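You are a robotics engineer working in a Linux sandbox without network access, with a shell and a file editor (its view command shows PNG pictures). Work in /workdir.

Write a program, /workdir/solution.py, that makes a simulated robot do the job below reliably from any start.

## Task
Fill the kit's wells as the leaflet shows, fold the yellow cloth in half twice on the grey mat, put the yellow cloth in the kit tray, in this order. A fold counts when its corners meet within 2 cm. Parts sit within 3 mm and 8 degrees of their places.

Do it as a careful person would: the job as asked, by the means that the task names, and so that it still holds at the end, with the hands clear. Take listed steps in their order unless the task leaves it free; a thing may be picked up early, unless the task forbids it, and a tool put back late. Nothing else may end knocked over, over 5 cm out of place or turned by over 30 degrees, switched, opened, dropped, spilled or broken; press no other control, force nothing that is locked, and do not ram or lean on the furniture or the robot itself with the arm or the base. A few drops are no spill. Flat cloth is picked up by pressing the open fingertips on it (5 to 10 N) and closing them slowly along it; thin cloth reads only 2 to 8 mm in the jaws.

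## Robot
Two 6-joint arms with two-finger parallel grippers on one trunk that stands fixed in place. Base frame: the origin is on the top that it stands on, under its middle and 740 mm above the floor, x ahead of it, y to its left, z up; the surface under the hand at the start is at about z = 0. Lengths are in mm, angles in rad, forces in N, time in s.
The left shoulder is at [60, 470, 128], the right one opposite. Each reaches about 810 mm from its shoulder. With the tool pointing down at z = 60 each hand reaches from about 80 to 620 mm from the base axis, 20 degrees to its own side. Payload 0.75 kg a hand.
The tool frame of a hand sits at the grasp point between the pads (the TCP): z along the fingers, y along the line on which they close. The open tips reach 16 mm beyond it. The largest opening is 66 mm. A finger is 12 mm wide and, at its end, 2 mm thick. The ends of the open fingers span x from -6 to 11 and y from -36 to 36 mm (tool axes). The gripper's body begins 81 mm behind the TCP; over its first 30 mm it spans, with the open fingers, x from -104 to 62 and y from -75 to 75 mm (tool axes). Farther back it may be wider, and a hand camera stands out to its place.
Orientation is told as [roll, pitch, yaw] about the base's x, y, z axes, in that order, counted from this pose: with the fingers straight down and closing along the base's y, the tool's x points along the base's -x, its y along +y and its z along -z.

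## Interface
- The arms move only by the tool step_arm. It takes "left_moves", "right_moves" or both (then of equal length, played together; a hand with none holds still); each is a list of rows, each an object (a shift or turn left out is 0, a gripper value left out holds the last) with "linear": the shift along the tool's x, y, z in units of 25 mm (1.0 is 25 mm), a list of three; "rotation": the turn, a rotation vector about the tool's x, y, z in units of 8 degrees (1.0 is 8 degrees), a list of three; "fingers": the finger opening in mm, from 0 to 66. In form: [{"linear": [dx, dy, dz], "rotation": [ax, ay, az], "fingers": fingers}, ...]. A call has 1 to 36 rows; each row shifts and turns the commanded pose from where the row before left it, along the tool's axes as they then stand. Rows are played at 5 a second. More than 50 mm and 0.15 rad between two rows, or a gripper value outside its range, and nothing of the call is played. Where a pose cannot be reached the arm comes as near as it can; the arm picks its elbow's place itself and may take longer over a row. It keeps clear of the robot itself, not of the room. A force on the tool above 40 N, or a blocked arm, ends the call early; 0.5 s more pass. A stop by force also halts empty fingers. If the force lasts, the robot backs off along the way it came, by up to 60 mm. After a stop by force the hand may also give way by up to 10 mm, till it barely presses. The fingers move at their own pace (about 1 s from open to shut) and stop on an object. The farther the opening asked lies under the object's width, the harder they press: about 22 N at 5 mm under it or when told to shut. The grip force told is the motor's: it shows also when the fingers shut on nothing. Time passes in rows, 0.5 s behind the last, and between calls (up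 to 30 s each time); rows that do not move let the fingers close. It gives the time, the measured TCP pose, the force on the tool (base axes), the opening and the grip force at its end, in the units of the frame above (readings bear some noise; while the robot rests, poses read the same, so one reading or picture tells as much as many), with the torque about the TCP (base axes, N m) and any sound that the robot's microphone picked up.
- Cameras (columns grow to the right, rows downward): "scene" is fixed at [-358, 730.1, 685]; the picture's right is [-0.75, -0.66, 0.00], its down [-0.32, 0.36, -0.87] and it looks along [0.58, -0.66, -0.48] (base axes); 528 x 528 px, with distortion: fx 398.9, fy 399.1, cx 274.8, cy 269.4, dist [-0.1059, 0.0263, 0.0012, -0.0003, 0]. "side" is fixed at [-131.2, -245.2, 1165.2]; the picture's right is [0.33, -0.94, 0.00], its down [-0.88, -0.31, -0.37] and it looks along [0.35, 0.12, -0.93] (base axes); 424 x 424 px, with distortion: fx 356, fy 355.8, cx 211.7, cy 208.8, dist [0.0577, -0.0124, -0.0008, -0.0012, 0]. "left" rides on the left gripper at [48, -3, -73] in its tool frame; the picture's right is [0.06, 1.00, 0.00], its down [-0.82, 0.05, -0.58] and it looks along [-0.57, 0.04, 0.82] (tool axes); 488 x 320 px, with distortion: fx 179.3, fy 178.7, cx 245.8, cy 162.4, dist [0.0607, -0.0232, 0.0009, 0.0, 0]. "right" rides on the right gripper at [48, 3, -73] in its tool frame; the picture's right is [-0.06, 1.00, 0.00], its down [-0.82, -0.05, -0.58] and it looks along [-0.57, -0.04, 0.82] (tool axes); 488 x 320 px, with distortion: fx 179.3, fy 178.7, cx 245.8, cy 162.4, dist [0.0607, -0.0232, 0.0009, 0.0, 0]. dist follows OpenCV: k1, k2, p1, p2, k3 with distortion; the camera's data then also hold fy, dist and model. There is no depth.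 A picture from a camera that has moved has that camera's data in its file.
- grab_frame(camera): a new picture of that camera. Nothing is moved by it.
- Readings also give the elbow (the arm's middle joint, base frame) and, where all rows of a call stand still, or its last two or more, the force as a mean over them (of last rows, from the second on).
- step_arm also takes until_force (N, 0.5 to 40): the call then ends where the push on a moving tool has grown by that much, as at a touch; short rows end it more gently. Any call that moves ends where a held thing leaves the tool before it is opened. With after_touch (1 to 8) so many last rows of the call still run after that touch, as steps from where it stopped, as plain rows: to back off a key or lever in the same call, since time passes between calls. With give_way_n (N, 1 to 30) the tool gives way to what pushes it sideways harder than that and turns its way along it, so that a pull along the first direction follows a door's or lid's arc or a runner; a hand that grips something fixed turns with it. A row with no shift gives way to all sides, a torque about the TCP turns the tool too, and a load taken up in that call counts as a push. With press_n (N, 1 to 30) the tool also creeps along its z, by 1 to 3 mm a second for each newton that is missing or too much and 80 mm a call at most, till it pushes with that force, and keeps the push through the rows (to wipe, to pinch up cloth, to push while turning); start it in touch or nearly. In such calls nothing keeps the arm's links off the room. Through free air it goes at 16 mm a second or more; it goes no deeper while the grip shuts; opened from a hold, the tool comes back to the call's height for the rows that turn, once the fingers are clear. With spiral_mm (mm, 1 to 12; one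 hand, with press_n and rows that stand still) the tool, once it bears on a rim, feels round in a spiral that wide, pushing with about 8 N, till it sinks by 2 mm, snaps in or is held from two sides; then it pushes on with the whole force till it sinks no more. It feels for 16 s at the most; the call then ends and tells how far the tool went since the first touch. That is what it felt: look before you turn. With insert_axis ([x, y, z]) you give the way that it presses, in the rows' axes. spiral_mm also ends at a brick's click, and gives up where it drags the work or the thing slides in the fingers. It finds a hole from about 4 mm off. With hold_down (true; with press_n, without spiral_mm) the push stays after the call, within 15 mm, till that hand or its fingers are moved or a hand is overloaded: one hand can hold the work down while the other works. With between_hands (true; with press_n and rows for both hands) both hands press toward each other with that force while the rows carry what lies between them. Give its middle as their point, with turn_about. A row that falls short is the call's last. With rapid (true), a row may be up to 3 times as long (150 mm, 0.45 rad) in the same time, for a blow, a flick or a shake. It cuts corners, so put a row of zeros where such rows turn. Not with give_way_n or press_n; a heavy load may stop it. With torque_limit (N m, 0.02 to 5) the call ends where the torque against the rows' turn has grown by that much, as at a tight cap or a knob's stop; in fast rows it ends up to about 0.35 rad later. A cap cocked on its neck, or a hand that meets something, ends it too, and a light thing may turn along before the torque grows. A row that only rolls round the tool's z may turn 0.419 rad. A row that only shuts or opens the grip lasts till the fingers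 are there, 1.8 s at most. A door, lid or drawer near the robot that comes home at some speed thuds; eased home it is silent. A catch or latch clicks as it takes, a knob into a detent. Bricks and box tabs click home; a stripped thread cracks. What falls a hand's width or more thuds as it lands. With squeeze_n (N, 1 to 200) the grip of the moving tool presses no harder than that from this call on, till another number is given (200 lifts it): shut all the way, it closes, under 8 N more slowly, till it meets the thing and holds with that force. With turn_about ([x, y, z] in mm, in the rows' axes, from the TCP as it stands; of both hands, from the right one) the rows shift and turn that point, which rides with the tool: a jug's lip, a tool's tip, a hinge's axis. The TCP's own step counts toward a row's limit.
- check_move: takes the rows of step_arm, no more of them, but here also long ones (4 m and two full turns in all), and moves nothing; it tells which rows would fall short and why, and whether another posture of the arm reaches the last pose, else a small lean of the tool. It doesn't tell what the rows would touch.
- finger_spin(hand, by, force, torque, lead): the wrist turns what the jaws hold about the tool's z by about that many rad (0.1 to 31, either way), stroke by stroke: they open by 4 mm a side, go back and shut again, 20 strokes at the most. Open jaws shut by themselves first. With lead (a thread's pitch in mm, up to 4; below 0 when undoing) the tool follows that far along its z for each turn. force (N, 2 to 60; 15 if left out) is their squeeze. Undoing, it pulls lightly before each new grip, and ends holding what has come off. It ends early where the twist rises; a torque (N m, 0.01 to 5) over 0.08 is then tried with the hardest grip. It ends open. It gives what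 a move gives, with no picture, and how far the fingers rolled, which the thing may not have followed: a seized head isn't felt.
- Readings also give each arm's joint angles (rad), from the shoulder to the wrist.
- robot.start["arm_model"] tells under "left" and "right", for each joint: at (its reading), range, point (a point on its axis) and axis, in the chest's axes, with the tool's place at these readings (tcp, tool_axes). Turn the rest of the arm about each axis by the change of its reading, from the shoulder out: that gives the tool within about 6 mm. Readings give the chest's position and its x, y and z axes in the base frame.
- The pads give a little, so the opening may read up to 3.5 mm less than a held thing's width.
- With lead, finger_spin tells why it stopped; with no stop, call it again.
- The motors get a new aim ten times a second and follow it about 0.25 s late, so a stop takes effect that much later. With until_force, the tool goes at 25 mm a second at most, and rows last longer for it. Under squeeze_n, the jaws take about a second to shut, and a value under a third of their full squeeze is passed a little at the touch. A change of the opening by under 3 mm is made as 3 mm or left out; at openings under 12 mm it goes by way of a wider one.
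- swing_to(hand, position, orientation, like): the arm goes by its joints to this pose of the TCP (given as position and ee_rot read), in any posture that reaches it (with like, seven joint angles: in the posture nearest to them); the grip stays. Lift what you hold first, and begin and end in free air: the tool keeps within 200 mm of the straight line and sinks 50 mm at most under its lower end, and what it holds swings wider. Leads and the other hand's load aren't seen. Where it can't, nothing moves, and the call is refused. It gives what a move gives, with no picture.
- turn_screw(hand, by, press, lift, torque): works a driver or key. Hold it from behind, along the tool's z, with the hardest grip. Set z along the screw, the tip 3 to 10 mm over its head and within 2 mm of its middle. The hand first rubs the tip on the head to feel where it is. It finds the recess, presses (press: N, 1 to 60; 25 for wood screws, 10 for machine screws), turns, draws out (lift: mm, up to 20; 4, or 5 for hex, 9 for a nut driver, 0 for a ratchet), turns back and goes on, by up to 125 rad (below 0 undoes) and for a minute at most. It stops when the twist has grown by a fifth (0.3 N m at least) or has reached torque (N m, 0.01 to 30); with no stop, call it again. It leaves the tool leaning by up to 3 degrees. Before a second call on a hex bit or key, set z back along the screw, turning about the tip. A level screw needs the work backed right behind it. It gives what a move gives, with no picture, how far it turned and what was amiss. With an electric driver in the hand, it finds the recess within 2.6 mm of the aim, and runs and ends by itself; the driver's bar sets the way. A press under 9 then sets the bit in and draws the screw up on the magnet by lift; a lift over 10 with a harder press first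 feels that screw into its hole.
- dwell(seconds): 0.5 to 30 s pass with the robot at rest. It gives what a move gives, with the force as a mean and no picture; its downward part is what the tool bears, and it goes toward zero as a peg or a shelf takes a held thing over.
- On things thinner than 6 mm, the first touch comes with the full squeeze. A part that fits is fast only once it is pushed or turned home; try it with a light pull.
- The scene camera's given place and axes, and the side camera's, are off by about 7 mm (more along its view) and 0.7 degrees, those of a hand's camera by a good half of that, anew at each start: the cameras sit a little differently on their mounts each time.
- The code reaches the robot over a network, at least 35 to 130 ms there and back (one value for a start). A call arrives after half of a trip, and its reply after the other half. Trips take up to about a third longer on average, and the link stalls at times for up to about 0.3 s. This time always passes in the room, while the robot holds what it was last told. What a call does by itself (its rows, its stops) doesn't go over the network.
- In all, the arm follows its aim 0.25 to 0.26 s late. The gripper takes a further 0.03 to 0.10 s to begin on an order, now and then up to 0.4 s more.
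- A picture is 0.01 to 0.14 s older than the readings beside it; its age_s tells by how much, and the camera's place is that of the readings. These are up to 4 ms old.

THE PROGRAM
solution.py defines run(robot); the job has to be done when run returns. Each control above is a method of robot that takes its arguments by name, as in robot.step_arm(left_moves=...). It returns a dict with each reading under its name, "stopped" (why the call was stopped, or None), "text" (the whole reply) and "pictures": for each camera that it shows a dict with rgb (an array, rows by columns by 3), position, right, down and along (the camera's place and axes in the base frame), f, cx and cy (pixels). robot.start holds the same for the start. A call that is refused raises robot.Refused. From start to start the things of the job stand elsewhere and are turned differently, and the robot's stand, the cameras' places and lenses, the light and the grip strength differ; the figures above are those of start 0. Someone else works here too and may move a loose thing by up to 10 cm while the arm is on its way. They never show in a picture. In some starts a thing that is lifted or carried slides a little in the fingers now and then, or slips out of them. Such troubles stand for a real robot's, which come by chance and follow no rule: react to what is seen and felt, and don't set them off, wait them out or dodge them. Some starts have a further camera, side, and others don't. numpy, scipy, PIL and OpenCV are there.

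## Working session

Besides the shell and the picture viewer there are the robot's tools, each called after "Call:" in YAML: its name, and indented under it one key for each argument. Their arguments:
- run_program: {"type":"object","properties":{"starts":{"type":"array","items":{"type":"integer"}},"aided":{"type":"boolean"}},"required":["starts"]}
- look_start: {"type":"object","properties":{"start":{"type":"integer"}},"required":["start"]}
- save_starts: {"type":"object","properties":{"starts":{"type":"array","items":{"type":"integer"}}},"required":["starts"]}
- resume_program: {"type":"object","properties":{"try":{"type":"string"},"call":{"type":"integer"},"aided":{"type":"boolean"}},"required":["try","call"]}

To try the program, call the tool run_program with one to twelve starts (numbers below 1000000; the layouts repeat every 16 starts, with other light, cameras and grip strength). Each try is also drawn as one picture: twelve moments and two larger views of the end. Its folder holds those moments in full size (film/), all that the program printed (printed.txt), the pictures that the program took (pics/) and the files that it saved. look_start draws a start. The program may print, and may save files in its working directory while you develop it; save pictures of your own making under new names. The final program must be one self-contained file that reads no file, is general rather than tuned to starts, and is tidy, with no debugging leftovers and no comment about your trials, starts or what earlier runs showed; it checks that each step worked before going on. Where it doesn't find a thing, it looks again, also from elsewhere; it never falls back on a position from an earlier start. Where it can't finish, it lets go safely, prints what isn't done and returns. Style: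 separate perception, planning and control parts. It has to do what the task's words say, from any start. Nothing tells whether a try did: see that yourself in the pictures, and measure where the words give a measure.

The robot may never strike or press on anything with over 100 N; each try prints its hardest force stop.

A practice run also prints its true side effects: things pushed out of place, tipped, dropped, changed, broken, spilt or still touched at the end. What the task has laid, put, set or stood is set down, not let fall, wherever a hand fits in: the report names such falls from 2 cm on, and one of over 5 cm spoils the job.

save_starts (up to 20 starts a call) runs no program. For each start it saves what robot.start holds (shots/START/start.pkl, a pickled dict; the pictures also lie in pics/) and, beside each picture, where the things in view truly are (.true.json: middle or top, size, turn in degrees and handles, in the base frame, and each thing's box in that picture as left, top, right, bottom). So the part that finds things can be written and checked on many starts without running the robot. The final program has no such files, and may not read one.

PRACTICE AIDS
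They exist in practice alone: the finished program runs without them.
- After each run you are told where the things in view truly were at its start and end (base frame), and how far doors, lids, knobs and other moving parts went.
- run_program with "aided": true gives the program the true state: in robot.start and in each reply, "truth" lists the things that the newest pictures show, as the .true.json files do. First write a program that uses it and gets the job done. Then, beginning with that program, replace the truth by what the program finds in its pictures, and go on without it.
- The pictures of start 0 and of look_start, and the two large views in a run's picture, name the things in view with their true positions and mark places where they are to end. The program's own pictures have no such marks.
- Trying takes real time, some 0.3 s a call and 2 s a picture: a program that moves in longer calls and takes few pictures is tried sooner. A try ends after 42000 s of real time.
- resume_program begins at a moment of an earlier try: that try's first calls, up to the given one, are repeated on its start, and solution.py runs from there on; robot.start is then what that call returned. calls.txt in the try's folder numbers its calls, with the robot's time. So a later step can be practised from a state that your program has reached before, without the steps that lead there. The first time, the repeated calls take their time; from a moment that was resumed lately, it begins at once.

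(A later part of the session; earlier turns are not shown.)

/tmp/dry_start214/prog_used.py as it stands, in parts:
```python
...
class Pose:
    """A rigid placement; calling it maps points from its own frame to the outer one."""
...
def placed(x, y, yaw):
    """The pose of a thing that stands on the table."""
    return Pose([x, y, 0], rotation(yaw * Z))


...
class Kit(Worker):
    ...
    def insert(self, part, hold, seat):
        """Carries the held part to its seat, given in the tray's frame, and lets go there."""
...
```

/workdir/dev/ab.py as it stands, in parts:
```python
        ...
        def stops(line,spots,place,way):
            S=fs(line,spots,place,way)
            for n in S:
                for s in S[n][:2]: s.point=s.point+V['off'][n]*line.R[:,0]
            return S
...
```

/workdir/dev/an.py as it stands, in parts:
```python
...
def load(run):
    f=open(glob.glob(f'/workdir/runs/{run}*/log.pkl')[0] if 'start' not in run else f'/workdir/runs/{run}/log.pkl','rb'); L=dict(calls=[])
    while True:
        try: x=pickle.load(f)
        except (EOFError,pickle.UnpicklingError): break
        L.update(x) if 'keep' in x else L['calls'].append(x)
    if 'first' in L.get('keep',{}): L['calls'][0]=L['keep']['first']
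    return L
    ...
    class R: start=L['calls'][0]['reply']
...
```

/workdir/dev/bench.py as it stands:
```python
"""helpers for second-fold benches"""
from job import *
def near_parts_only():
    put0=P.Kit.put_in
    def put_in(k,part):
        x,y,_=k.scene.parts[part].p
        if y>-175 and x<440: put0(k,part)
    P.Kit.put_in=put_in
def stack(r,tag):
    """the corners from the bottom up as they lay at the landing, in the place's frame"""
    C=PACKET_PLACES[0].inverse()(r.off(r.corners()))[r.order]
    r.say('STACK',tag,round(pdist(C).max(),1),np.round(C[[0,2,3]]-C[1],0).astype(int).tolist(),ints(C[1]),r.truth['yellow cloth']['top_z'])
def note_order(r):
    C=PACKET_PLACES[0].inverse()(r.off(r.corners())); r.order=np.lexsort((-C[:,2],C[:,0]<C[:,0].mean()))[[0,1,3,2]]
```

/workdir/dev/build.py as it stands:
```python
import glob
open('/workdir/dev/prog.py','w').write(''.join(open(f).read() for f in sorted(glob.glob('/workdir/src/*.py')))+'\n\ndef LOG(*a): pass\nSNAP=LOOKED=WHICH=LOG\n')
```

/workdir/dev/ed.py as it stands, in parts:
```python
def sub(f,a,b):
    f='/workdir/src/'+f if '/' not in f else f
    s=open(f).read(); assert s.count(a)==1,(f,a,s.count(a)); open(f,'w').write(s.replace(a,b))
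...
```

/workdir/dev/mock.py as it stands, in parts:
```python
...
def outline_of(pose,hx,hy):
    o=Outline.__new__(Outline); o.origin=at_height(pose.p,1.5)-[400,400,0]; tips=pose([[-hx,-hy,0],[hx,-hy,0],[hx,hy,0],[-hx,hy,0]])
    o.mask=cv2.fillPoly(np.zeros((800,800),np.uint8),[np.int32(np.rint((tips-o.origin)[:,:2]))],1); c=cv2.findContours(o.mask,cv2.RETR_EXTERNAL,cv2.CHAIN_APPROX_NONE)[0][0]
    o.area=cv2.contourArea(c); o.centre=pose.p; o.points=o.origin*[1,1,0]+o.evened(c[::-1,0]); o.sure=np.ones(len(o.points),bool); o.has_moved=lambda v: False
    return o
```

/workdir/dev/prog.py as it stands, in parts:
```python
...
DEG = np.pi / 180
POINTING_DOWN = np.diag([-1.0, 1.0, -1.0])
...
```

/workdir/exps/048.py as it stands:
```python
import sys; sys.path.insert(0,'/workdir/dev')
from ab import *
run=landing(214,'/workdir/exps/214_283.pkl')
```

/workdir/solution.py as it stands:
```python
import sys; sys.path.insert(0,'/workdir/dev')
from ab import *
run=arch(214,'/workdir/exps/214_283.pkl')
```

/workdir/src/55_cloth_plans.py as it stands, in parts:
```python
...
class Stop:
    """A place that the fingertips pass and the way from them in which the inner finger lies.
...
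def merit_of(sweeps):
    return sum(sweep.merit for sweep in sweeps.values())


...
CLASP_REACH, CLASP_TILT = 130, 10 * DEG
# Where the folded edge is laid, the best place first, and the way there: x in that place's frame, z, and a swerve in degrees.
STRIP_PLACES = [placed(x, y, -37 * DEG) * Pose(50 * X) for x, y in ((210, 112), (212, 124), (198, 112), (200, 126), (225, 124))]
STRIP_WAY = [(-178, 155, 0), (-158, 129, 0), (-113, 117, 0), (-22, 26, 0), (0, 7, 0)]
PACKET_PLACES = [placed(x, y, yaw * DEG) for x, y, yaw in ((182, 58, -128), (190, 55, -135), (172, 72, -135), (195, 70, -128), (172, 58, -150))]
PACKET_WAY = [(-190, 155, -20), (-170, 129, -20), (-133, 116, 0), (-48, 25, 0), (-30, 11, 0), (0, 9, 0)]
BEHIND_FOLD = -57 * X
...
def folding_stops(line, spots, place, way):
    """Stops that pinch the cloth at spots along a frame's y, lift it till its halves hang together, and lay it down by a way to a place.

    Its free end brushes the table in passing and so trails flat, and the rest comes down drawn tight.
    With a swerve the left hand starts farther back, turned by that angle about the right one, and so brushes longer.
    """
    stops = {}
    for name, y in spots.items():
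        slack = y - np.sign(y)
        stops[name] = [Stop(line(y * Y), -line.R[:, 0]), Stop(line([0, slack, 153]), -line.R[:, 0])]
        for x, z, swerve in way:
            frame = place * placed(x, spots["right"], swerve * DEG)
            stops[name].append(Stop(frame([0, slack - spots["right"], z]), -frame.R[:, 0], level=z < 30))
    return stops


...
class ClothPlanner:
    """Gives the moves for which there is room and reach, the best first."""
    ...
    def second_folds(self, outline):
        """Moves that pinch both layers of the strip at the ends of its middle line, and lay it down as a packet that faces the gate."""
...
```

View /tmp/s.png

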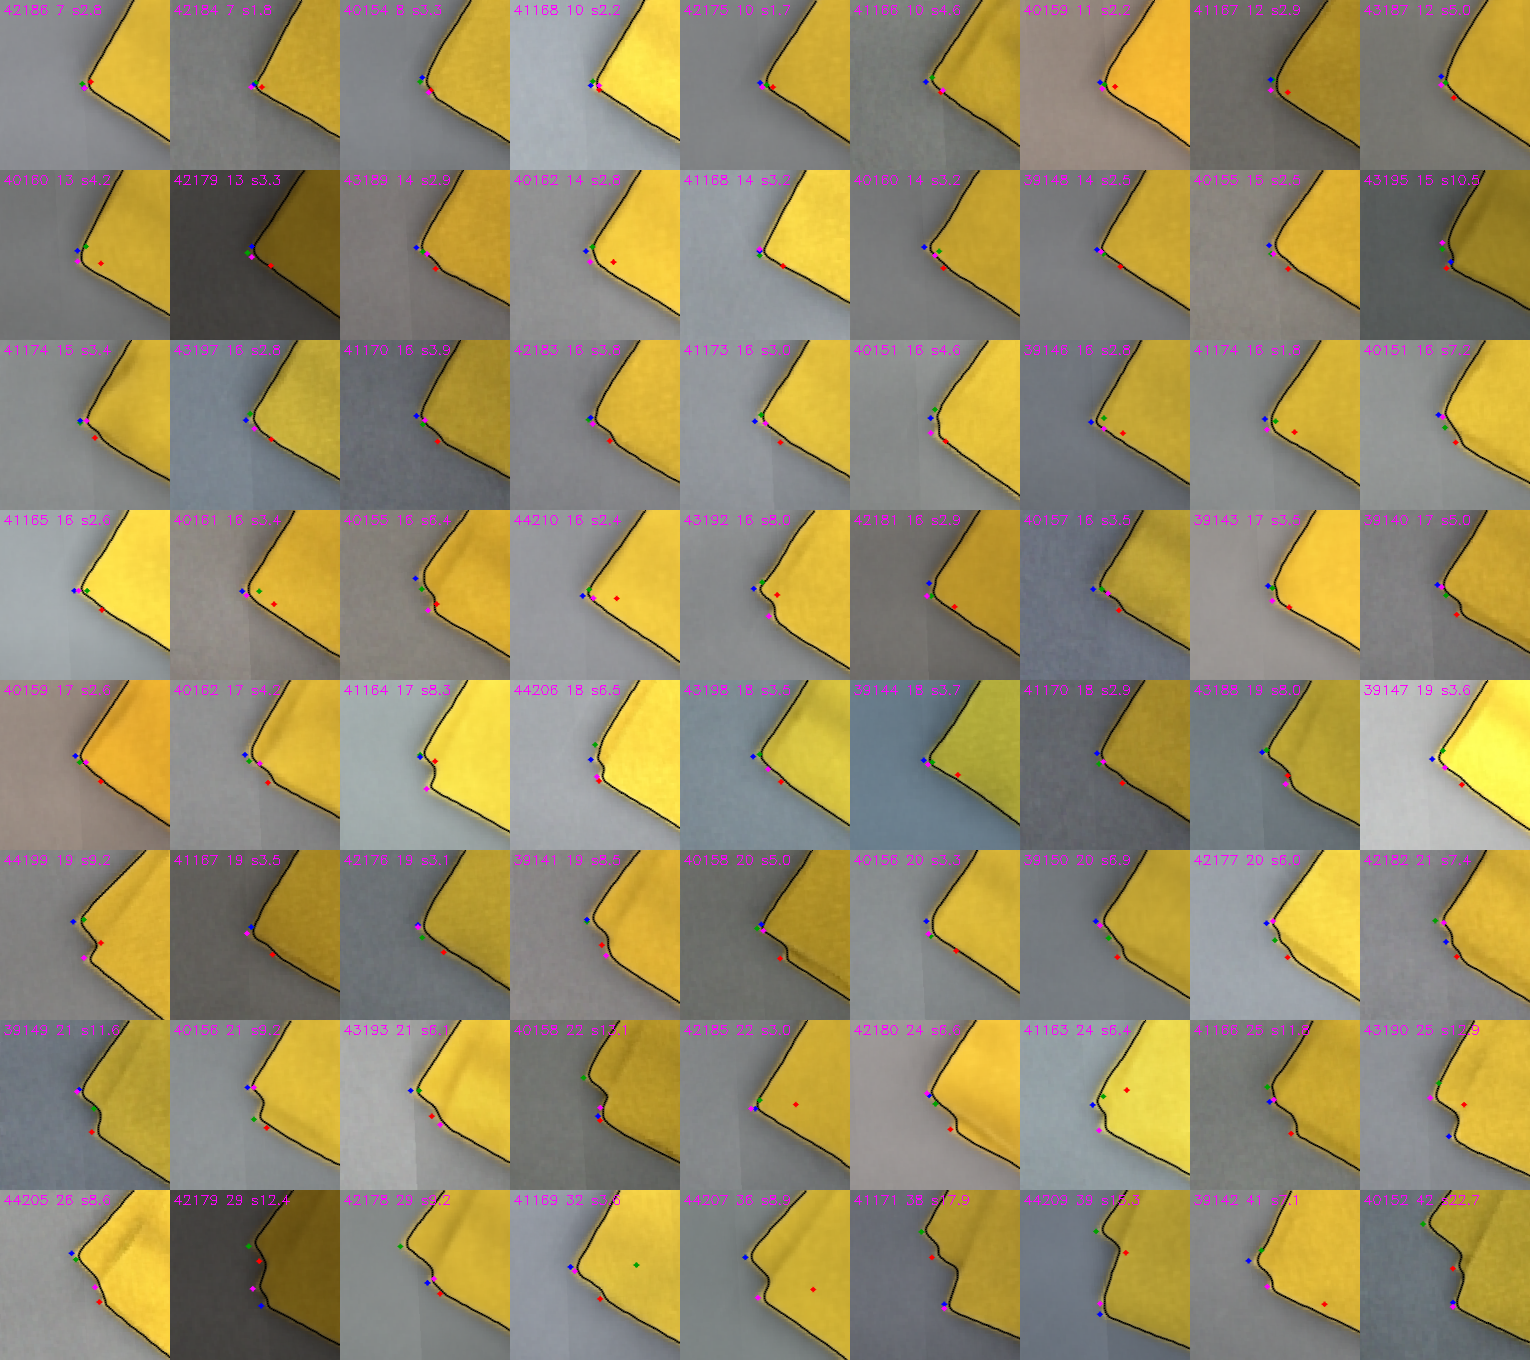

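```bash
cd /workdir; cat exps/044.py; for f in runs/044_start*/log.txt; do echo $f; grep -E "STACK|RESULT second" $f | cut -c1-130; done
```

```text
import sys; sys.path.insert(0,'/workdir/dev')
from bench import *
def tilted(pose,side,deg):
    if deg is None: return pose
    roll,pitch,yaw=Rotation.from_matrix(pose.R@POINTING_DOWN).as_euler('xyz')
    return tool_pose(pose(TIP),yaw,pitch,side*deg*DEG)*Pose(-TIP)
def before(r):
    near_parts_only()
    insets,gap=(({"right":28,"left":14},44),({"right":16,"left":16},36))[START%2]
    P.ARCH_INSETS=insets; r.say('VARIANT',insets,gap)
    carry0,pinch0,folds0=P.Grips.carry,P.Grips.pinch_in_turn,P.ClothPlanner.second_folds
    def folds(p,o):
        for m in folds0(p,o): m.sweeps['right'].gap=gap; yield m
    def pinch(g,sw,f): note_order(r); pinch0(g,sw,f)
    def carry(g,sw,stops):
        if r.move.kind!='second fold' or stops.stop is not None: return carry0(g,sw,stops)
        N=None; r.say('rolls',{n:ints([s.side*Rotation.from_matrix(p.R@POINTING_DOWN).as_euler('xyz')[0]/DEG for p in s.poses[3:]]) for n,s in sw.items()})
        for tag,left,right,speed in (('base',[N]*6,[N]*6,105),('left60',[60,60,60,30,N,N],[N]*6,105),('both45',[45,45,45,25,N,N],[45,45,45,25,N,N],105),
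                                     ('left80',[80,80,70,35,N,N],[N]*6,105),('left0',[0]*6,[N]*6,105),('fast',[N]*6,[N]*6,205),('slow',[N]*6,[N]*6,50)):
            routes={n:[tilted(p,sw[n].side,t) for p,t in zip(sw[n].poses[3:],T)] for n,T in (('left',left),('right',right))}
            if not is_clear_between(r.d.arms,g.scene,{n:Sweep([g.hands[n].goal]+v,None,0,0,0) for n,v in routes.items()}): r.say('not clear',tag); continue
            r.d.move({n:v[0] for n,v in routes.items()},105,rest=2); stack(r,'hang')
            r.d.move({n:v[1:] for n,v in routes.items()},speed); stack(r,tag)
            r.d.move({n:[s.poses[-1].shifted(60*Z+.3*(s.poses[3].p-s.poses[-1].p)*[1,1,0]),s.poses[3].shifted(.3*(s.poses[-1].p-s.poses[3].p)*[1,1,0]),s.poses[3]] for n,s in sw.items()},105)
        r.d.move({n:s.poses[3] for n,s in sw.items()},105,rest=2); stack(r,'hang')
        carry0(g,sw,stops); stack(r,'landed')
    P.Grips.carry,P.Grips.pinch_in_turn,P.ClothPlanner.second_folds=carry,pinch,folds
def after(r,c,kind):
    if kind=='second fold': stack(r,'left'); raise TimeUp
run=job(400,after,before)
runs/044_start199/log.txt
[208 324s] STACK hang 36.2 [[10, -5, 3], [-18, 11, -1], [-23, 7, 10]] [-239, -69, 27] 172.0
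[209 329s] STACK base 14.7 [[8, -2, -2], [-6, 1, 4], [-3, 0, 5]] [-118, -85, 3] 35.0
[211 335s] STACK hang 35.0 [[5, 2, -1], [-21, 13, 0], [-26, 7, 15]] [-248, -72, 30] 170.0
[212 339s] STACK left60 11.4 [[3, 6, -2], [-4, 0, 5], [1, -2, 6]] [-117, -88, 3] 36.0
[214 345s] STACK hang 37.7 [[3, 2, 0], [-30, 15, 0], [-32, 12, 10]] [-239, -84, 30] 167.0
[215 349s] STACK both45 12.9 [[7, 1, -1], [-5, 1, 5], [1, 0, 6]] [-117, -90, 2] 36.0
[217 356s] STACK hang 35.8 [[6, 4, -2], [-21, 12, 2], [-24, 6, 18]] [-255, -76, 35] 169.0
[218 360s] STACK left80 12.2 [[4, 4, -2], [-4, -1, 5], [4, -3, 6]] [-117, -88, 3] 34.0
[220 366s] STACK hang 29.7 [[6, 2, 2], [-22, 11, 2], [-21, 10, 12]] [-240, -75, 26] 169.0
[221 369s] STACK fast 15.2 [[9, 3, -1], [-2, -5, 5], [2, -5, 6]] [-122, -82, 2] 33.0
[223 374s] STACK hang 29.6 [[5, 2, 3], [-21, 11, 1], [-22, 8, 15]] [-242, -73, 24] 169.0
[224 381s] STACK slow 15.2 [[10, 2, -1], [-1, -6, 5], [8, -10, 6]] [-129, -76, 2] 32.0
[226 386s] STACK hang 32.5 [[3, 1, 6], [-22, 13, 2], [-25, 6, 20]] [-244, -69, 21] 169.0
[227 390s] STACK landed 20.9 [[14, -2, 0], [-2, -5, 5], [13, -15, 6]] [-134, -71, 1] 31.0
[241 407s] RESULT second fold pairs [7, 12, 14, 17, 18, 19] C [[-122, -77, 7], [-120, -67, 1], [-133, -63, 1], [-136, -67, 6]] 27.
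[241 407s] STACK left 19.0 [[13, -4, 0], [-3, -4, 5], [11, -14, 6]] [-133, -63, 1] 27.0
runs/044_start200/log.txt
[244 388s] STACK hang 64.7 [[14, 0, 6], [-34, -25, 37], [-34, -25, 42]] [-223, -50, 12] 177.0
[245 392s] STACK base 52.0 [[6, -1, -1], [27, -40, -1], [31, -42, 1]] [-133, -49, 2] 36.0
[247 398s] STACK hang 58.7 [[11, -1, 2], [-24, -24, 37], [-20, -27, 45]] [-250, -43, 14] 172.0
[248 403s] STACK left60 52.1 [[6, -1, -1], [30, -37, 0], [34, -39, 2]] [-134, -51, 2] 34.0
[250 409s] STACK hang 56.1 [[5, 0, 2], [-26, -19, 42], [-26, -20, 44]] [-249, -50, 11] 170.0
[251 413s] STACK both45 50.0 [[5, -1, -1], [30, -39, 0], [32, -39, 2]] [-136, -47, 2] 35.0
[253 419s] STACK hang 55.2 [[10, -1, 2], [-24, -19, 40], [-26, -18, 41]] [-239, -52, 16] 179.0
[254 422s] STACK fast 53.0 [[11, -4, -1], [34, -40, 0], [33, -39, 1]] [-138, -49, 2] 36.0
[256 428s] STACK hang 54.2 [[10, -3, 4], [-23, -21, 42], [-25, -21, 42]] [-241, -48, 14] 178.0
[257 434s] STACK slow 53.1 [[12, -5, -1], [35, -40, 0], [34, -39, 1]] [-139, -50, 2] 35.0
[259 439s] STACK hang 51.2 [[10, -3, 4], [-19, -21, 41], [-21, -20, 41]] [-241, -52, 14] 178.0
[260 443s] STACK landed 52.2 [[10, -3, -1], [35, -38, 0], [34, -37, 1]] [-138, -51, 2] 36.0
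[274 462s] RESULT second fold pairs [2, 9, 45, 46, 51, 52] C [[-96, -83, 4], [-121, -46, 1], [-130, -45, 2], [-96, -85, 2]] 22.0 |
[274 462s] STACK left 52.0 [[8, -1, -1], [34, -40, 0], [34, -38, 2]] [-130, -52, 2] 22.0
runs/044_start201/log.txt
[186 292s] STACK hang 38.1 [[11, 0, 5], [-8, 1, 2], [-21, -7, 23]] [-234, -68, 19] 171.0
[187 297s] STACK base 35.8 [[24, -9, 0], [-1, -2, 1], [27, -23, 3]] [-140, -66, 1] 34.0
[189 303s] STACK hang 46.9 [[8, -7, 17], [-4, 3, 3], [-19, -18, 39]] [-254, -58, 13] 168.0
[190 308s] STACK left60 40.0 [[24, -8, 0], [-1, -1, 2], [30, -26, 2]] [-145, -63, 1] 33.0
[192 313s] STACK hang 49.3 [[13, -9, 22], [-2, 5, 1], [-16, -15, 44]] [-259, -69, 10] 167.0
[193 318s] STACK both45 45.2 [[31, -18, 0], [-2, 2, 1], [33, -26, 3]] [-150, -61, 1] 31.0
[195 324s] STACK hang 59.5 [[15, -9, 19], [-3, 5, 2], [-20, -18, 53]] [-268, -60, 16] 167.0
[196 329s] STACK left80 56.9 [[40, -29, 0], [1, -1, 2], [42, -38, 0]] [-162, -47, 1] 33.0
[198 335s] STACK hang 105.6 [[-57, -38, 28], [-4, 3, 0], [-87, -43, 42]] [-178, -32, 1] 171.0
[199 338s] STACK fast 131.1 [[58, -96, 0], [0, 6, 4], [61, -110, 1]] [-179, 20, 1] 32.0
[201 344s] STACK hang 125.3 [[-36, -89, 29], [-1, 5, 0], [-56, -99, 43]] [-204, 21, 1] 172.0
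[202 350s] STACK slow 149.2 [[59, -127, 0], [1, 1, 2], [62, -135, 3]] [-180, 49, 1] 37.0
[204 355s] STACK hang 148.5 [[-44, -124, 26], [-4, 2, 2], [-59, -131, 38]] [-202, 58, 1] 169.0
[205 360s] STACK landed 136.9 [[60, -118, 0], [-1, -1, 3], [60, -123, 2]] [-180, 42, 1] 33.0
[219 378s] RESULT second fold pairs [2, 4, 131, 131, 132, 132] C [[-119, -71, 3], [-118, -71, 1], [-171, 49, 1], [-173, 48, 4]] 33
[219 378s] STACK left 131.9 [[53, -121, 0], [-2, -1, 3], [52, -121, 2]] [-171, 49, 1] 33.0
runs/044_start202/log.txt
runs/044_start203/log.txt
[171 262s] STACK hang 53.3 [[25, -7, 11], [-1, -17, 35], [-11, -21, 48]] [-253, -65, 16] 178.0
[172 266s] STACK base 42.7 [[16, -6, 0], [33, -18, 1], [37, -21, 4]] [-132, -77, 1] 40.0
[174 272s] STACK hang 64.0 [[18, -7, 9], [-8, -18, 39], [-22, -18, 57]] [-263, -61, 17] 170.0
[175 277s] STACK left60 49.4 [[13, 6, 0], [36, -23, 0], [42, -25, 2]] [-134, -73, 1] 41.0
[177 283s] STACK hang 57.6 [[25, -6, 8], [8, -13, 39], [-1, -17, 55]] [-270, -69, 19] 173.0
[178 287s] STACK both45 51.0 [[15, -1, 0], [39, -21, 0], [45, -23, 2]] [-136, -73, 1] 40.0
[180 294s] STACK hang 80.2 [[25, -3, 2], [-12, -13, 50], [-17, -16, 69]] [-276, -65, 28] 164.0
[181 298s] STACK left80 55.1 [[16, 1, 0], [43, -24, 0], [49, -26, 3]] [-136, -74, 1] 39.0
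[183 304s] STACK hang 58.3 [[24, -7, 8], [5, -19, 40], [-5, -21, 54]] [-265, -60, 16] 175.0
[184 307s] STACK fast 52.0 [[17, -3, 0], [39, -22, 0], [46, -24, 4]] [-139, -74, 1] 39.0
[186 312s] STACK hang 58.7 [[24, -5, 9], [3, -17, 41], [-11, -16, 55]] [-263, -64, 16] 176.0
[187 319s] STACK slow 50.6 [[17, -3, 0], [39, -19, 0], [46, -22, 3]] [-136, -75, 1] 40.0
[189 324s] STACK hang 50.0 [[19, -5, 9], [-2, -8, 36], [-11, -9, 48]] [-256, -65, 14] 175.0
[190 328s] STACK landed 48.0 [[18, -4, 0], [38, -18, 0], [44, -19, 3]] [-138, -74, 1] 40.0
[204 347s] RESULT second fold pairs [6, 18, 23, 29, 41, 46] C [[-82, -104, 3], [-106, -88, 1], [-124, -84, 1], [-87, -101, 1]] 25.
[204 347s] STACK left 46.1 [[18, -4, 0], [37, -17, 0], [42, -20, 2]] [-124, -84, 1] 25.0
runs/044_start204/log.txt
runs/044_start205/log.txt
[215 353s] STACK hang 30.8 [[0, -3, 5], [-16, -1, 1], [-27, 2, 15]] [-231, -70, 28] 175.0
[216 358s] STACK base 16.1 [[12, -2, -1], [-4, -3, 2], [2, -1, 9]] [-112, -90, 2] 36.0
[218 364s] STACK hang 32.4 [[1, 2, 4], [-18, 2, 2], [-25, 2, 20]] [-242, -73, 28] 173.0
[219 369s] STACK left60 13.6 [[9, 1, -1], [-3, -2, 2], [9, -2, 8]] [-117, -88, 2] 36.0
[221 374s] STACK hang 30.9 [[2, 4, 4], [-17, 4, -1], [-24, 10, 16]] [-242, -84, 28] 171.0
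[222 379s] STACK both45 16.4 [[11, -1, -1], [-4, 0, 2], [12, -1, 7]] [-128, -84, 2] 33.0
[224 386s] STACK hang 39.8 [[3, 6, 0], [-17, 3, 2], [-25, 3, 28]] [-252, -78, 34] 172.0
[225 390s] STACK left80 16.8 [[9, 0, -1], [-4, -1, 2], [12, -2, 6]] [-126, -80, 2] 33.0
[227 396s] STACK hang 34.2 [[1, 1, 8], [-15, 2, 2], [-23, 2, 25]] [-238, -75, 22] 171.0
[228 399s] STACK fast 21.4 [[19, -6, 0], [-2, -2, 2], [17, -6, 7]] [-135, -78, 1] 33.0
[230 405s] STACK hang 31.9 [[2, -1, 9], [-14, 4, 2], [-20, 2, 25]] [-245, -74, 22] 172.0
[231 411s] STACK slow 23.0 [[21, -7, -1], [-2, -1, 2], [17, -6, 5]] [-135, -76, 2] 32.0
[233 417s] STACK hang 31.5 [[2, 0, 9], [-14, 4, 2], [-19, 3, 25]] [-245, -74, 23] 173.0
[234 421s] STACK landed 25.3 [[21, -8, -1], [-3, 0, 1], [16, -4, 5]] [-134, -77, 2] 33.0
[248 444s] RESULT second fold pairs [4, 10, 17, 20, 23, 26] C [[-112, -79, 1], [-133, -70, 2], [-136, -69, 3], [-118, -75, 8]] 26.
[248 444s] STACK left 26.5 [[21, -9, -1], [-3, 1, 1], [15, -5, 6]] [-133, -70, 2] 26.0
runs/044_start206/log.txt
[177 304s] STACK hang 45.4 [[14, -5, 3], [-27, -1, 21], [-17, 9, -2]] [-234, -74, 32] 179.0
[178 307s] STACK base 25.1 [[9, -5, -2], [16, -8, 3], [-7, 2, 1]] [-113, -90, 3] 38.0
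[180 314s] STACK hang 54.2 [[5, 1, -6], [-35, -2, 30], [-22, 9, -2]] [-243, -77, 38] 172.0
[181 318s] STACK left60 23.6 [[5, 0, -3], [19, -9, 1], [-3, -2, 2]] [-108, -93, 4] 38.0
[184 335s] STACK hang 127.2 [[-8, 8, 11], [-45, -112, -10], [-4, 5, 11]] [-170, 38, 123] 184.0
[186 349s] STACK left0 62.6 [[31, -5, 0], [-24, -27, 4], [-28, -25, 6]] [-81, -58, 1] 38.0
[188 354s] STACK hang 54.7 [[17, -21, -1], [-36, -9, -1], [-33, -4, -7]] [-208, -64, 47] 177.0
[189 357s] STACK fast 19.8 [[-7, -18, -2], [-11, -16, 4], [-15, -10, 7]] [-94, -73, 3] 36.0
[191 362s] STACK hang 45.3 [[28, -14, -3], [-12, -2, 6], [-11, 9, -2]] [-239, -71, 42] 177.0
[192 369s] STACK slow 14.1 [[8, -5, -4], [6, -4, 1], [-2, 4, 1]] [-111, -85, 5] 39.0
[194 374s] STACK hang 45.6 [[20, -10, 0], [-18, 2, 11], [-16, 18, 0]] [-235, -76, 38] 177.0
[195 378s] STACK landed 16.2 [[7, -5, -6], [5, -4, 0], [-3, 7, 0]] [-111, -90, 7] 36.0
[209 397s] RESULT second fold pairs [6, 7, 9, 12, 15, 18] C [[-96, -83, 1], [-106, -77, 7], [-108, -71, 6], [-98, -82, 7]] 18.0 | 
[209 397s] STACK left 17.8 [[9, -6, -6], [7, -5, 0], [-3, 7, -1]] [-106, -84, 7] 18.0
runs/044_start207/log.txt
[167 272s] STACK hang 46.5 [[28, 4, 7], [-3, 5, 0], [-18, 4, 16]] [-242, -79, 31] 177.0
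[168 277s] STACK base 32.3 [[22, 19, 0], [-4, 1, 4], [3, -4, 7]] [-118, -84, 1] 41.0
[170 283s] STACK hang 44.1 [[26, 16, 11], [-4, 3, 1], [-15, 2, 19]] [-255, -77, 33] 168.0
[171 287s] STACK left60 33.4 [[29, 15, 0], [1, -3, 4], [14, -10, 7]] [-130, -79, 1] 37.0
[173 293s] STACK hang 45.7 [[30, 15, 13], [-4, 5, 2], [-13, 2, 21]] [-259, -84, 30] 172.0
[174 297s] STACK both45 33.3 [[31, 10, 0], [0, 0, 5], [17, -9, 9]] [-133, -78, 1] 37.0
[176 304s] STACK hang 62.0 [[36, 16, 7], [-7, 3, 9], [-18, -1, 33]] [-269, -78, 36] 162.0
[177 308s] STACK left80 33.7 [[30, 15, 0], [3, -3, 4], [21, -12, 6]] [-135, -77, 1] 37.0
[179 314s] STACK hang 50.7 [[33, 8, 17], [-6, 4, 3], [-15, -3, 27]] [-258, -72, 24] 173.0
[180 318s] STACK fast 36.0 [[34, 12, 0], [0, 0, 4], [19, -11, 7]] [-135, -78, 1] 35.0
[182 323s] STACK hang 49.1 [[32, 9, 17], [-5, 5, 4], [-14, -1, 28]] [-261, -73, 25] 174.0
[183 330s] STACK slow 36.3 [[34, 12, 0], [-1, 1, 4], [17, -9, 8]] [-135, -78, 1] 36.0
[185 335s] STACK hang 46.5 [[33, 10, 14], [-3, 7, 3], [-11, 0, 25]] [-260, -75, 27] 173.0
[186 339s] STACK landed 36.7 [[34, 13, 0], [1, 1, 4], [18, -10, 8]] [-135, -78, 1] 36.0
[200 356s] RESULT second fold pairs [4, 21, 22, 28, 35, 36] C [[-112, -77, 10], [-94, -58, 1], [-129, -66, 1], [-129, -66, 5]] 30.
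[200 356s] STACK left 35.6 [[34, 8, 0], [0, 0, 4], [16, -11, 9]] [-129, -66, 1] 30.0
runs/044_start208/log.txt
[288 446s] STACK hang 189.5 [[-145, -119, 24], [-78, -32, 4], [-153, -76, 1]] [-83, 48, 1] 163.0
[289 450s] STACK base 134.0 [[-44, -127, 0], [-87, -5, 6], [-77, -98, 0]] [-71, 42, 1] 58.0
[291 456s] STACK hang 198.7 [[-154, -122, 26], [-76, -25, 1], [-150, -89, 6]] [-95, 57, 1] 165.0
[292 461s] STACK left60 147.1 [[-33, -132, 0], [-80, 7, 10], [-64, -102, 0]] [-87, 51, 1] 55.0
[294 466s] STACK hang 205.8 [[-154, -135, 25], [-79, -13, 0], [-153, -101, 0]] [-94, 61, 1] 155.0
[295 470s] STACK both45 177.0 [[-31, -138, 0], [-76, 33, 6], [-61, -107, 4]] [-92, 56, 1] 47.0
[297 477s] STACK hang 204.9 [[-156, -128, 34], [-73, 36, 3], [-161, -90, 11]] [-95, 54, 1] 164.0
[298 482s] STACK left80 190.9 [[-74, -132, 0], [-105, 56, 9], [-102, -105, 2]] [-50, 57, 1] 39.0
[300 487s] STACK hang 190.9 [[-129, -115, 27], [-64, 63, 0], [-147, -73, 3]] [-89, 46, 1] 166.0
[301 491s] STACK fast 195.4 [[-74, -129, 0], [-91, 65, 12], [-105, -98, 2]] [-50, 55, 1] 40.0
[303 496s] STACK hang 208.0 [[-141, -117, 20], [-58, 73, 1], [-118, -82, 0]] [-85, 47, 1] 165.0
[304 502s] STACK slow 195.9 [[-81, -126, 0], [-91, 70, 9], [-111, -90, 1]] [-44, 50, 1] 40.0
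[306 507s] STACK hang 213.7 [[-137, -107, 19], [-48, 86, 0], [-136, -67, 0]] [-89, 37, 1] 166.0
[307 512s] STACK landed 202.4 [[-77, -122, 0], [-88, 80, 6], [-105, -94, 0]] [-44, 41, 1] 37.0
[321 529s] RESULT second fold pairs [37, 119, 140, 145, 176, 203] C [[-147, -46, 2], [-122, -74, 1], [-44, 48, 1], [-130, 129, 7]]
[321 529s] STACK left 202.7 [[-78, -122, 0], [-87, 80, 6], [-103, -95, 1]] [-44, 41, 1] 37.0
runs/044_start209/log.txt
[208 347s] STACK hang 30.0 [[3, -2, 14], [-7, -18, 22], [-12, -6, 27]] [-228, -59, 16] 177.0
[209 351s] STACK base 28.4 [[19, -8, 0], [17, -22, 0], [20, -20, 2]] [-131, -71, 1] 37.0
[211 358s] STACK hang 34.6 [[6, -2, 11], [-11, -22, 23], [-12, -13, 30]] [-243, -55, 17] 175.0
[212 362s] STACK left60 34.0 [[14, 1, 0], [20, -28, 0], [23, -24, 2]] [-122, -72, 1] 40.0
[214 368s] STACK hang 33.7 [[13, 3, 8], [3, -25, 23], [-4, -12, 24]] [-249, -65, 22] 172.0
[215 372s] STACK both45 36.0 [[15, 2, 0], [22, -28, 0], [22, -22, 2]] [-125, -73, 1] 39.0
[217 379s] STACK hang 42.3 [[21, 0, 2], [-3, -26, 25], [-7, -12, 28]] [-263, -54, 28] 173.0
[218 383s] STACK left80 39.0 [[16, 2, 0], [25, -30, 0], [26, -25, 2]] [-123, -74, 1] 38.0
[220 389s] STACK hang 36.7 [[6, 6, 11], [5, -26, 26], [-7, -13, 28]] [-242, -59, 19] 177.0
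[221 393s] STACK fast 39.0 [[17, 1, 0], [25, -30, 0], [24, -24, 2]] [-121, -75, 1] 39.0
[223 398s] STACK hang 39.1 [[5, 4, 12], [4, -27, 28], [-6, -13, 29]] [-242, -59, 17] 176.0
[224 404s] STACK slow 40.0 [[16, 0, 0], [25, -31, 0], [24, -26, 2]] [-123, -74, 1] 39.0
[226 410s] STACK hang 39.5 [[4, 4, 12], [5, -26, 29], [-5, -15, 29]] [-242, -59, 17] 176.0
[227 414s] STACK landed 40.0 [[18, 0, 0], [26, -30, 0], [25, -24, 2]] [-123, -76, 1] 39.0
[241 433s] RESULT second fold pairs [5, 17, 27, 31, 34, 39] C [[-85, -113, 2], [-90, -87, 1], [-107, -88, 1], [-82, -117, 1]] 17.0
[241 433s] STACK left 39.1 [[17, 1, 0], [25, -30, 0], [22, -26, 1]] [-107, -88, 1] 17.0
runs/044_start210/log.txt
[208 334s] STACK hang 24.6 [[15, 2, 2], [-6, 5, -2], [-8, 9, 9]] [-232, -85, 32] 172.0
[209 338s] STACK base 16.4 [[8, 0, 0], [-8, 3, 2], [-7, 5, 4]] [-109, -95, 1] 36.0
[211 345s] STACK hang 27.2 [[14, 2, -2], [-7, 1, 4], [-7, 3, 15]] [-253, -79, 33] 166.0
[212 349s] STACK left60 16.1 [[11, -2, 0], [-5, -2, 3], [-1, -1, 6]] [-114, -89, 1] 36.0
[214 355s] STACK hang 42.6 [[32, 1, -1], [-6, 3, 5], [-6, 10, 14]] [-255, -93, 38] 170.0
[215 359s] STACK both45 15.9 [[13, -1, 0], [-2, 0, 3], [2, 0, 7]] [-115, -89, 1] 36.0
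[217 366s] STACK hang 46.0 [[21, 5, -4], [-8, -4, 16], [-7, 1, 32]] [-261, -83, 38] 166.0
[218 370s] STACK left80 18.8 [[13, 1, 0], [10, -10, 3], [16, -9, 4]] [-118, -86, 1] 37.0
[220 376s] STACK hang 26.0 [[10, 6, 2], [-10, 0, 8], [-11, 9, 17]] [-243, -83, 28] 172.0
[221 379s] STACK fast 16.3 [[14, 3, 0], [2, -7, 3], [6, -7, 5]] [-118, -86, 1] 37.0
[223 384s] STACK hang 23.9 [[13, 8, 1], [-4, -1, 6], [-6, 8, 16]] [-248, -83, 29] 172.0
[224 391s] STACK slow 17.7 [[12, 8, 0], [1, -6, 3], [6, -4, 5]] [-118, -87, 1] 38.0
[226 396s] STACK hang 25.0 [[12, 9, 2], [-7, 1, 6], [-8, 9, 17]] [-246, -83, 29] 173.0
[227 400s] STACK landed 16.4 [[12, 7, 0], [1, -4, 3], [6, -3, 5]] [-118, -87, 1] 37.0
[241 419s] RESULT second fold pairs [5, 5, 7, 12, 14, 16] C [[-102, -84, 6], [-93, -78, 1], [-106, -82, 1], [-106, -86, 4]] 18.0 |
[241 419s] STACK left 16.3 [[13, 5, 0], [-1, -4, 3], [4, -2, 5]] [-106, -89, 1] 18.0
```

```bash
cd /workdir; cp -r src old/045_src; cat dev/ed.py; python3 - <<'E'
import sys; sys.path.insert(0,'/workdir/dev')
from ed import *
f='55_cloth_plans.py'
sub(f,'''the way there: x in that place's frame, z, and a swerve in degrees.''','''the way there: x in that place's frame, z, and a swerve and a tilt in degrees.''')
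sub(f,'STRIP_WAY = [(-178, 155, 0), (-158, 129, 0), (-113, 117, 0), (-22, 26, 0), (0, 7, 0)]','STRIP_WAY = [(-178, 155, 0, 0), (-158, 129, 0, 0), (-113, 117, 0, 0), (-22, 26, 0, 0), (0, 7, 0, 0)]')
sub(f,'PACKET_WAY = [(-190, 155, -20), (-170, 129, -20), (-133, 116, 0), (-48, 25, 0), (-30, 11, 0), (0, 9, 0)]','PACKET_WAY = [(-190, 155, -20, 45), (-170, 129, -20, 55), (-133, 116, 0, 55), (-48, 25, 0, 30), (-30, 11, 0, 10), (0, 9, 0, 0)]')
sub(f,'''and so brushes longer.
''','''and so brushes longer.
    With a tilt it bends the layers less on their way to the table, so that they are less staggered.
''')
sub(f,'''        for x, z, swerve in way:
            frame = place * placed(x, spots["right"], swerve * DEG)
            stops[name].append(Stop(frame([0, slack - spots["right"], z]), -frame.R[:, 0], level=z < 30))
''','''        for x, z, swerve, tilt in way:
            frame, tilt = place * placed(x, spots["right"], swerve * DEG), tilt * DEG * (name == "left")
            stops[name].append(Stop(frame([0, slack - spots["right"], z]), -frame.R[:, 0], level=z < 30 or tilt > 0, tilt=tilt))
''')
E
python3 dev/build.py; cat > /tmp/t.py <<'E'
import sys; sys.path.insert(0,'/workdir/dev')
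from an import *
from mock import outline_of
def show(arms,sc,o,tag):
    for m in itertools.islice(ClothPlanner(arms,sc).second_folds(o),1):
        print(tag,round(merit_of(m.sweeps)),m.middle[:2],{n:[tuple(np.round(Rotation.from_matrix(p.R@POINTING_DOWN).as_euler('xyz')[:2]/DEG).astype(int).tolist()) for p in s.poses] for n,s in m.sweeps.items()})
        return
    print(tag,'none')
arms,sc,o=pickle.load(open('/workdir/exps/214_283.pkl','rb')); show(arms,sc,o,214)
for n in range(175,187):
    K=load(f'042_start{n}')['keep']; show(K['arms'],K['scene'],outline_of(STRIP_PLACES[0]*Pose(-57*X),74,148),n)
E
time python3 /tmp/t.py
```

```text
def sub(f,a,b):
    f='/workdir/src/'+f if '/' not in f else f
    s=open(f).read(); assert s.count(a)==1,(f,a,s.count(a)); open(f,'w').write(s.replace(a,b))
def block(f,start,end,new):
    f='/workdir/src/'+f if '/' not in f else f
    s=open(f).read(); a=s.index(start); b=s.index(end,a+1) if end else len(s); open(f,'w').write(s[:a]+new+s[b:])
214 -72 [217.1 102.9] {'left': [(0, 0), (0, 0), (0, 0), (-45, 0), (-55, 0), (-55, 0), (-30, 0), (-10, 0), (0, 0)], 'right': [(0, 21), (0, 21), (18, 28), (38, 38), (18, 42), (18, 28), (0, 21), (0, 21), (0, 21)]}
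175 -73 [217.1 102.9] {'left': [(0, 0), (0, 0), (0, 0), (-45, 0), (-55, 0), (-55, 0), (-30, 0), (-10, 0), (0, 0)], 'right': [(0, 21), (0, 21), (18, 28), (38, 38), (18, 42), (18, 28), (0, 21), (0, 21), (0, 21)]}
176 -72 [217.1 102.9] {'left': [(0, 0), (0, 0), (0, 0), (-45, 0), (-55, 0), (-55, 0), (-30, 0), (-10, 0), (0, 0)], 'right': [(0, 21), (0, 21), (18, 28), (38, 38), (18, 42), (18, 28), (0, 21), (0, 21), (0, 21)]}
177 -75 [217.1 102.9] {'left': [(0, 0), (0, 0), (0, 0), (-45, 0), (-55, 0), (-55, 0), (-30, 0), (-10, 0), (0, 0)], 'right': [(0, 21), (0, 21), (18, 28), (38, 38), (18, 42), (18, 28), (0, 21), (0, 21), (0, 21)]}
178 -83 [217.1 102.9] {'left': [(0, 7), (0, 7), (0, 7), (-45, 0), (-55, 0), (-55, 0), (-30, 0), (-10, 0), (0, 0)], 'right': [(0, 14), (0, 14), (18, 28), (38, 38), (18, 42), (18, 28), (0, 21), (0, 21), (0, 21)]}
179 -72 [217.1 102.9] {'left': [(0, 0), (0, 0), (0, 0), (-45, 0), (-55, 0), (-55, 0), (-30, 0), (-10, 0), (0, 0)], 'right': [(0, 21), (0, 21), (18, 28), (38, 38), (18, 42), (18, 28), (0, 21), (0, 21), (0, 21)]}
180 -79 [217.1 102.9] {'left': [(0, 0), (0, 0), (0, 0), (-45, 0), (-55, 0), (-55, 0), (-30, 0), (-10, 0), (0, 0)], 'right': [(0, 21), (0, 21), (18, 28), (38, 38), (18, 42), (18, 28), (0, 21), (0, 21), (0, 21)]}
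181 -74 [217.1 102.9] {'left': [(0, 0), (0, 0), (0, 0), (-45, 0), (-55, 0), (-55, 0), (-30, 0), (-10, 0), (0, 0)], 'right': [(0, 21), (0, 21), (18, 28), (38, 38), (18, 42), (18, 28), (0, 28), (0, 28), (0, 21)]}
182 -72 [217.1 102.9] {'left': [(0, 0), (0, 0), (0, 0), (-45, 0), (-55, 0), (-55, 0), (-30, 0), (-10, 0), (0, 0)], 'right': [(0, 21), (0, 21), (18, 28), (38, 38), (18, 42), (18, 28), (0, 21), (0, 21), (0, 21)]}
183 -72 [217.1 102.9] {'left': [(0, 0), (0, 0), (0, 0), (-45, 0), (-55, 0), (-55, 0), (-30, 0), (-10, 0), (0, 0)], 'right': [(0, 21), (0, 21), (18, 28), (38, 38), (18, 42), (18, 28), (0, 21), (0, 21), (0, 21)]}
184 -101 [217.1 102.9] {'right': [(0, -21), (0, -21), (-18, -28), (-38, -38), (-18, -42), (-18, -28), (0, -28), (0, -28), (0, -28)], 'left': [(0, 21), (0, 21), (0, 21), (-45, 21), (-55, 21), (-55, 21), (-30, 21), (-10, 21), (0, 21)]}
185 -94 [217.1 102.9] {'left': [(0, 7), (0, 7), (0, 7), (-45, 0), (-55, 0), (-55, 0), (-30, 0), (-10, 0), (0, 0)], 'right': [(0, 21), (0, 21), (18, 28), (38, 38), (18, 42), (18, 28), (0, 28), (0, 28), (0, 28)]}
186 -72 [217.1 102.9] {'left': [(0, 0), (0, 0), (0, 0), (-45, 0), (-55, 0), (-55, 0), (-30, 0), (-10, 0), (0, 0)], 'right': [(0, 21), (0, 21), (18, 28), (38, 38), (18, 42), (18, 28), (0, 21), (0, 21), (0, 21)]}
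real	0m11.904s
user	0m11.659s
sys	0m0.396s
```

```bash
cd /workdir; cp exps/048.py solution.py; printf "pass\nV['speed']=105\n" > exps/queue.txt; tail -12 runs/054_start214/calls.txt | tr '\n' ';'
```

```text
303 495.1 s grab_frame;304 499.2 s step_arm;305 499.3 s grab_frame;306 503.8 s step_arm;307 505.0 s step_arm;308 506.2 s step_arm;309 506.4 s grab_frame;310 508.4 s step_arm;311 509.6 s step_arm;312 511.5 s step_arm;313 511.6 s grab_frame;314 511.7 s grab_frame;
```

Call:
resume_program:
  try: "047_start214"
  call: 307
  aided: true

```text
start 214: the program ran to its end; ended at 509 s after 15 calls; force stops 0; side effects: none; picture: runs/057_start214/film.png
truly, at the start (base frame, mm): swab tube middle [247.0, -26.0, 42.0], turned 55.0 degrees; air blower middle [333.0, -232.0, 49.0], turned -8.0 degrees; dust brush middle [361.0, -5.0, 35.0], turned 151.0 degrees; spray bottle middle [268.0, -422.0, 51.0], turned -173.0 degrees; putty jar middle [376.0, -393.0, 23.0], turned -88.0 degrees; yellow cloth middle [208.0, 52.0, 21.0], its own corners [[151.0, 126.0, 6.0], [201.0, 50.0, 1.0], [159.0, 36.0, 39.0], [279.0, 141.0, 1.0]], 26% lying open; grey mat top [272.0, -70.0, 0.0], turned -90.0 degrees; kit tray top [93.0, -220.0, 4.0], turned -90.0 degrees; scrap tray middle [237.0, 685.0, 12.0], turned -90.0 degrees; leaflet middle [436.0, 860.0, 133.0], turned -90.0 degrees; parts board middle [107.0, 700.0, 7.0], turned -90.0 degrees; kit tray middle [125.0, -220.0, 15.0], turned -90.0 degrees
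truly, at the end (base frame, mm): swab tube middle [226.0, -278.0, 46.0], turned 40.0 degrees; air blower middle [226.0, -230.0, 53.0], turned 8.0 degrees; dust brush middle [225.0, -319.0, 39.0], turned 120.0 degrees; spray bottle middle [227.0, -122.0, 55.0], turned -128.0 degrees; putty jar middle [226.0, -173.0, 27.0], turned -42.0 degrees; yellow cloth middle [203.0, 104.0, 4.0], its own corners [[173.0, 195.0, 1.0], [178.0, 199.0, 5.0], [184.0, 203.0, 5.0], [184.0, 201.0, 7.0]], 27% lying open; grey mat top [272.0, -70.0, 0.0], turned -90.0 degrees; kit tray top [93.0, -220.0, 4.0], turned -90.0 degrees; kit tray middle [125.0, -220.0, 15.0], turned -90.0 degrees; leaflet middle [526.0, -70.0, 133.0], turned -90.0 degrees
```

```bash
cd /workdir; for d in $(ls runs | grep start214 | tail -1); do echo $d; cat runs/$d/log.txt | grep -v before; done
```

```text
057_start214
[0 492s] VARIANT pass
[5 495s] hang 22.2 T1-B1 [19, -4, 1] [[-232, -72, 31], [-250, -67, 30], [-252, -65, 26], [-252, -66, 34]] [[-229, -51, 153], [-188, 53, 152]] [4.5, 3.1] 171.0
[7 501s] stop5 14.4 T1-B1 [7, -1, -4] [[-103, -91, 1], [-110, -90, 5], [-116, -88, 6], [-111, -90, 7]] [[-1, -50, 14], [-2, 61, 9]] [4.3, 3.4] 36.0
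[10 503s] land 14.4 T1-B1 [6, -1, -4] [[-102, -94, 1], [-108, -93, 5], [-115, -91, 6], [-110, -92, 7]] [[0, -53, 9], [0, 58, 9]] [4.3, 3.4] 32.0
[14 508s] left 14.2 T1-B1 [6, -1, -4] [[-100, -94, 1], [-106, -93, 5], [-113, -91, 5], [-111, -90, 7]] [[16, -60, 75], [16, 58, 76]] [17.2, 16.5] 18.0
[15 508s] real 168
```

Call:
resume_program:
  try: "054_start214"
  call: 305
  aided: true

```text
start 214: the program ran to its end; ended at 515 s after 15 calls; force stops 0; side effects: none; picture: runs/058_start214/film.png
truly, at the start (base frame, mm): swab tube middle [247.0, -26.0, 42.0], turned 55.0 degrees; air blower middle [333.0, -232.0, 49.0], turned -8.0 degrees; dust brush middle [361.0, -5.0, 35.0], turned 151.0 degrees; spray bottle middle [268.0, -422.0, 51.0], turned -173.0 degrees; putty jar middle [376.0, -393.0, 23.0], turned -88.0 degrees; yellow cloth middle [208.0, 52.0, 21.0], its own corners [[151.0, 126.0, 6.0], [201.0, 50.0, 1.0], [159.0, 36.0, 39.0], [279.0, 141.0, 1.0]], 26% lying open; grey mat top [272.0, -70.0, 0.0], turned -90.0 degrees; kit tray top [93.0, -220.0, 4.0], turned -90.0 degrees; scrap tray middle [237.0, 685.0, 12.0], turned -90.0 degrees; leaflet middle [436.0, 860.0, 133.0], turned -90.0 degrees; parts board middle [107.0, 700.0, 7.0], turned -90.0 degrees; kit tray middle [125.0, -220.0, 15.0], turned -90.0 degrees
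truly, at the end (base frame, mm): swab tube middle [226.0, -278.0, 46.0], turned 40.0 degrees; air blower middle [226.0, -230.0, 53.0], turned 8.0 degrees; dust brush middle [225.0, -319.0, 39.0], turned 120.0 degrees; spray bottle middle [227.0, -122.0, 55.0], turned -128.0 degrees; putty jar middle [226.0, -173.0, 27.0], turned -42.0 degrees; yellow cloth middle [205.0, 103.0, 4.0], its own corners [[188.0, 196.0, 1.0], [195.0, 200.0, 5.0], [196.0, 203.0, 7.0], [192.0, 202.0, 8.0]], 27% lying open; grey mat top [272.0, -70.0, 0.0], turned -90.0 degrees; kit tray top [93.0, -220.0, 4.0], turned -90.0 degrees; kit tray middle [125.0, -220.0, 15.0], turned -90.0 degrees; leaflet middle [526.0, -70.0, 133.0], turned -90.0 degrees
```

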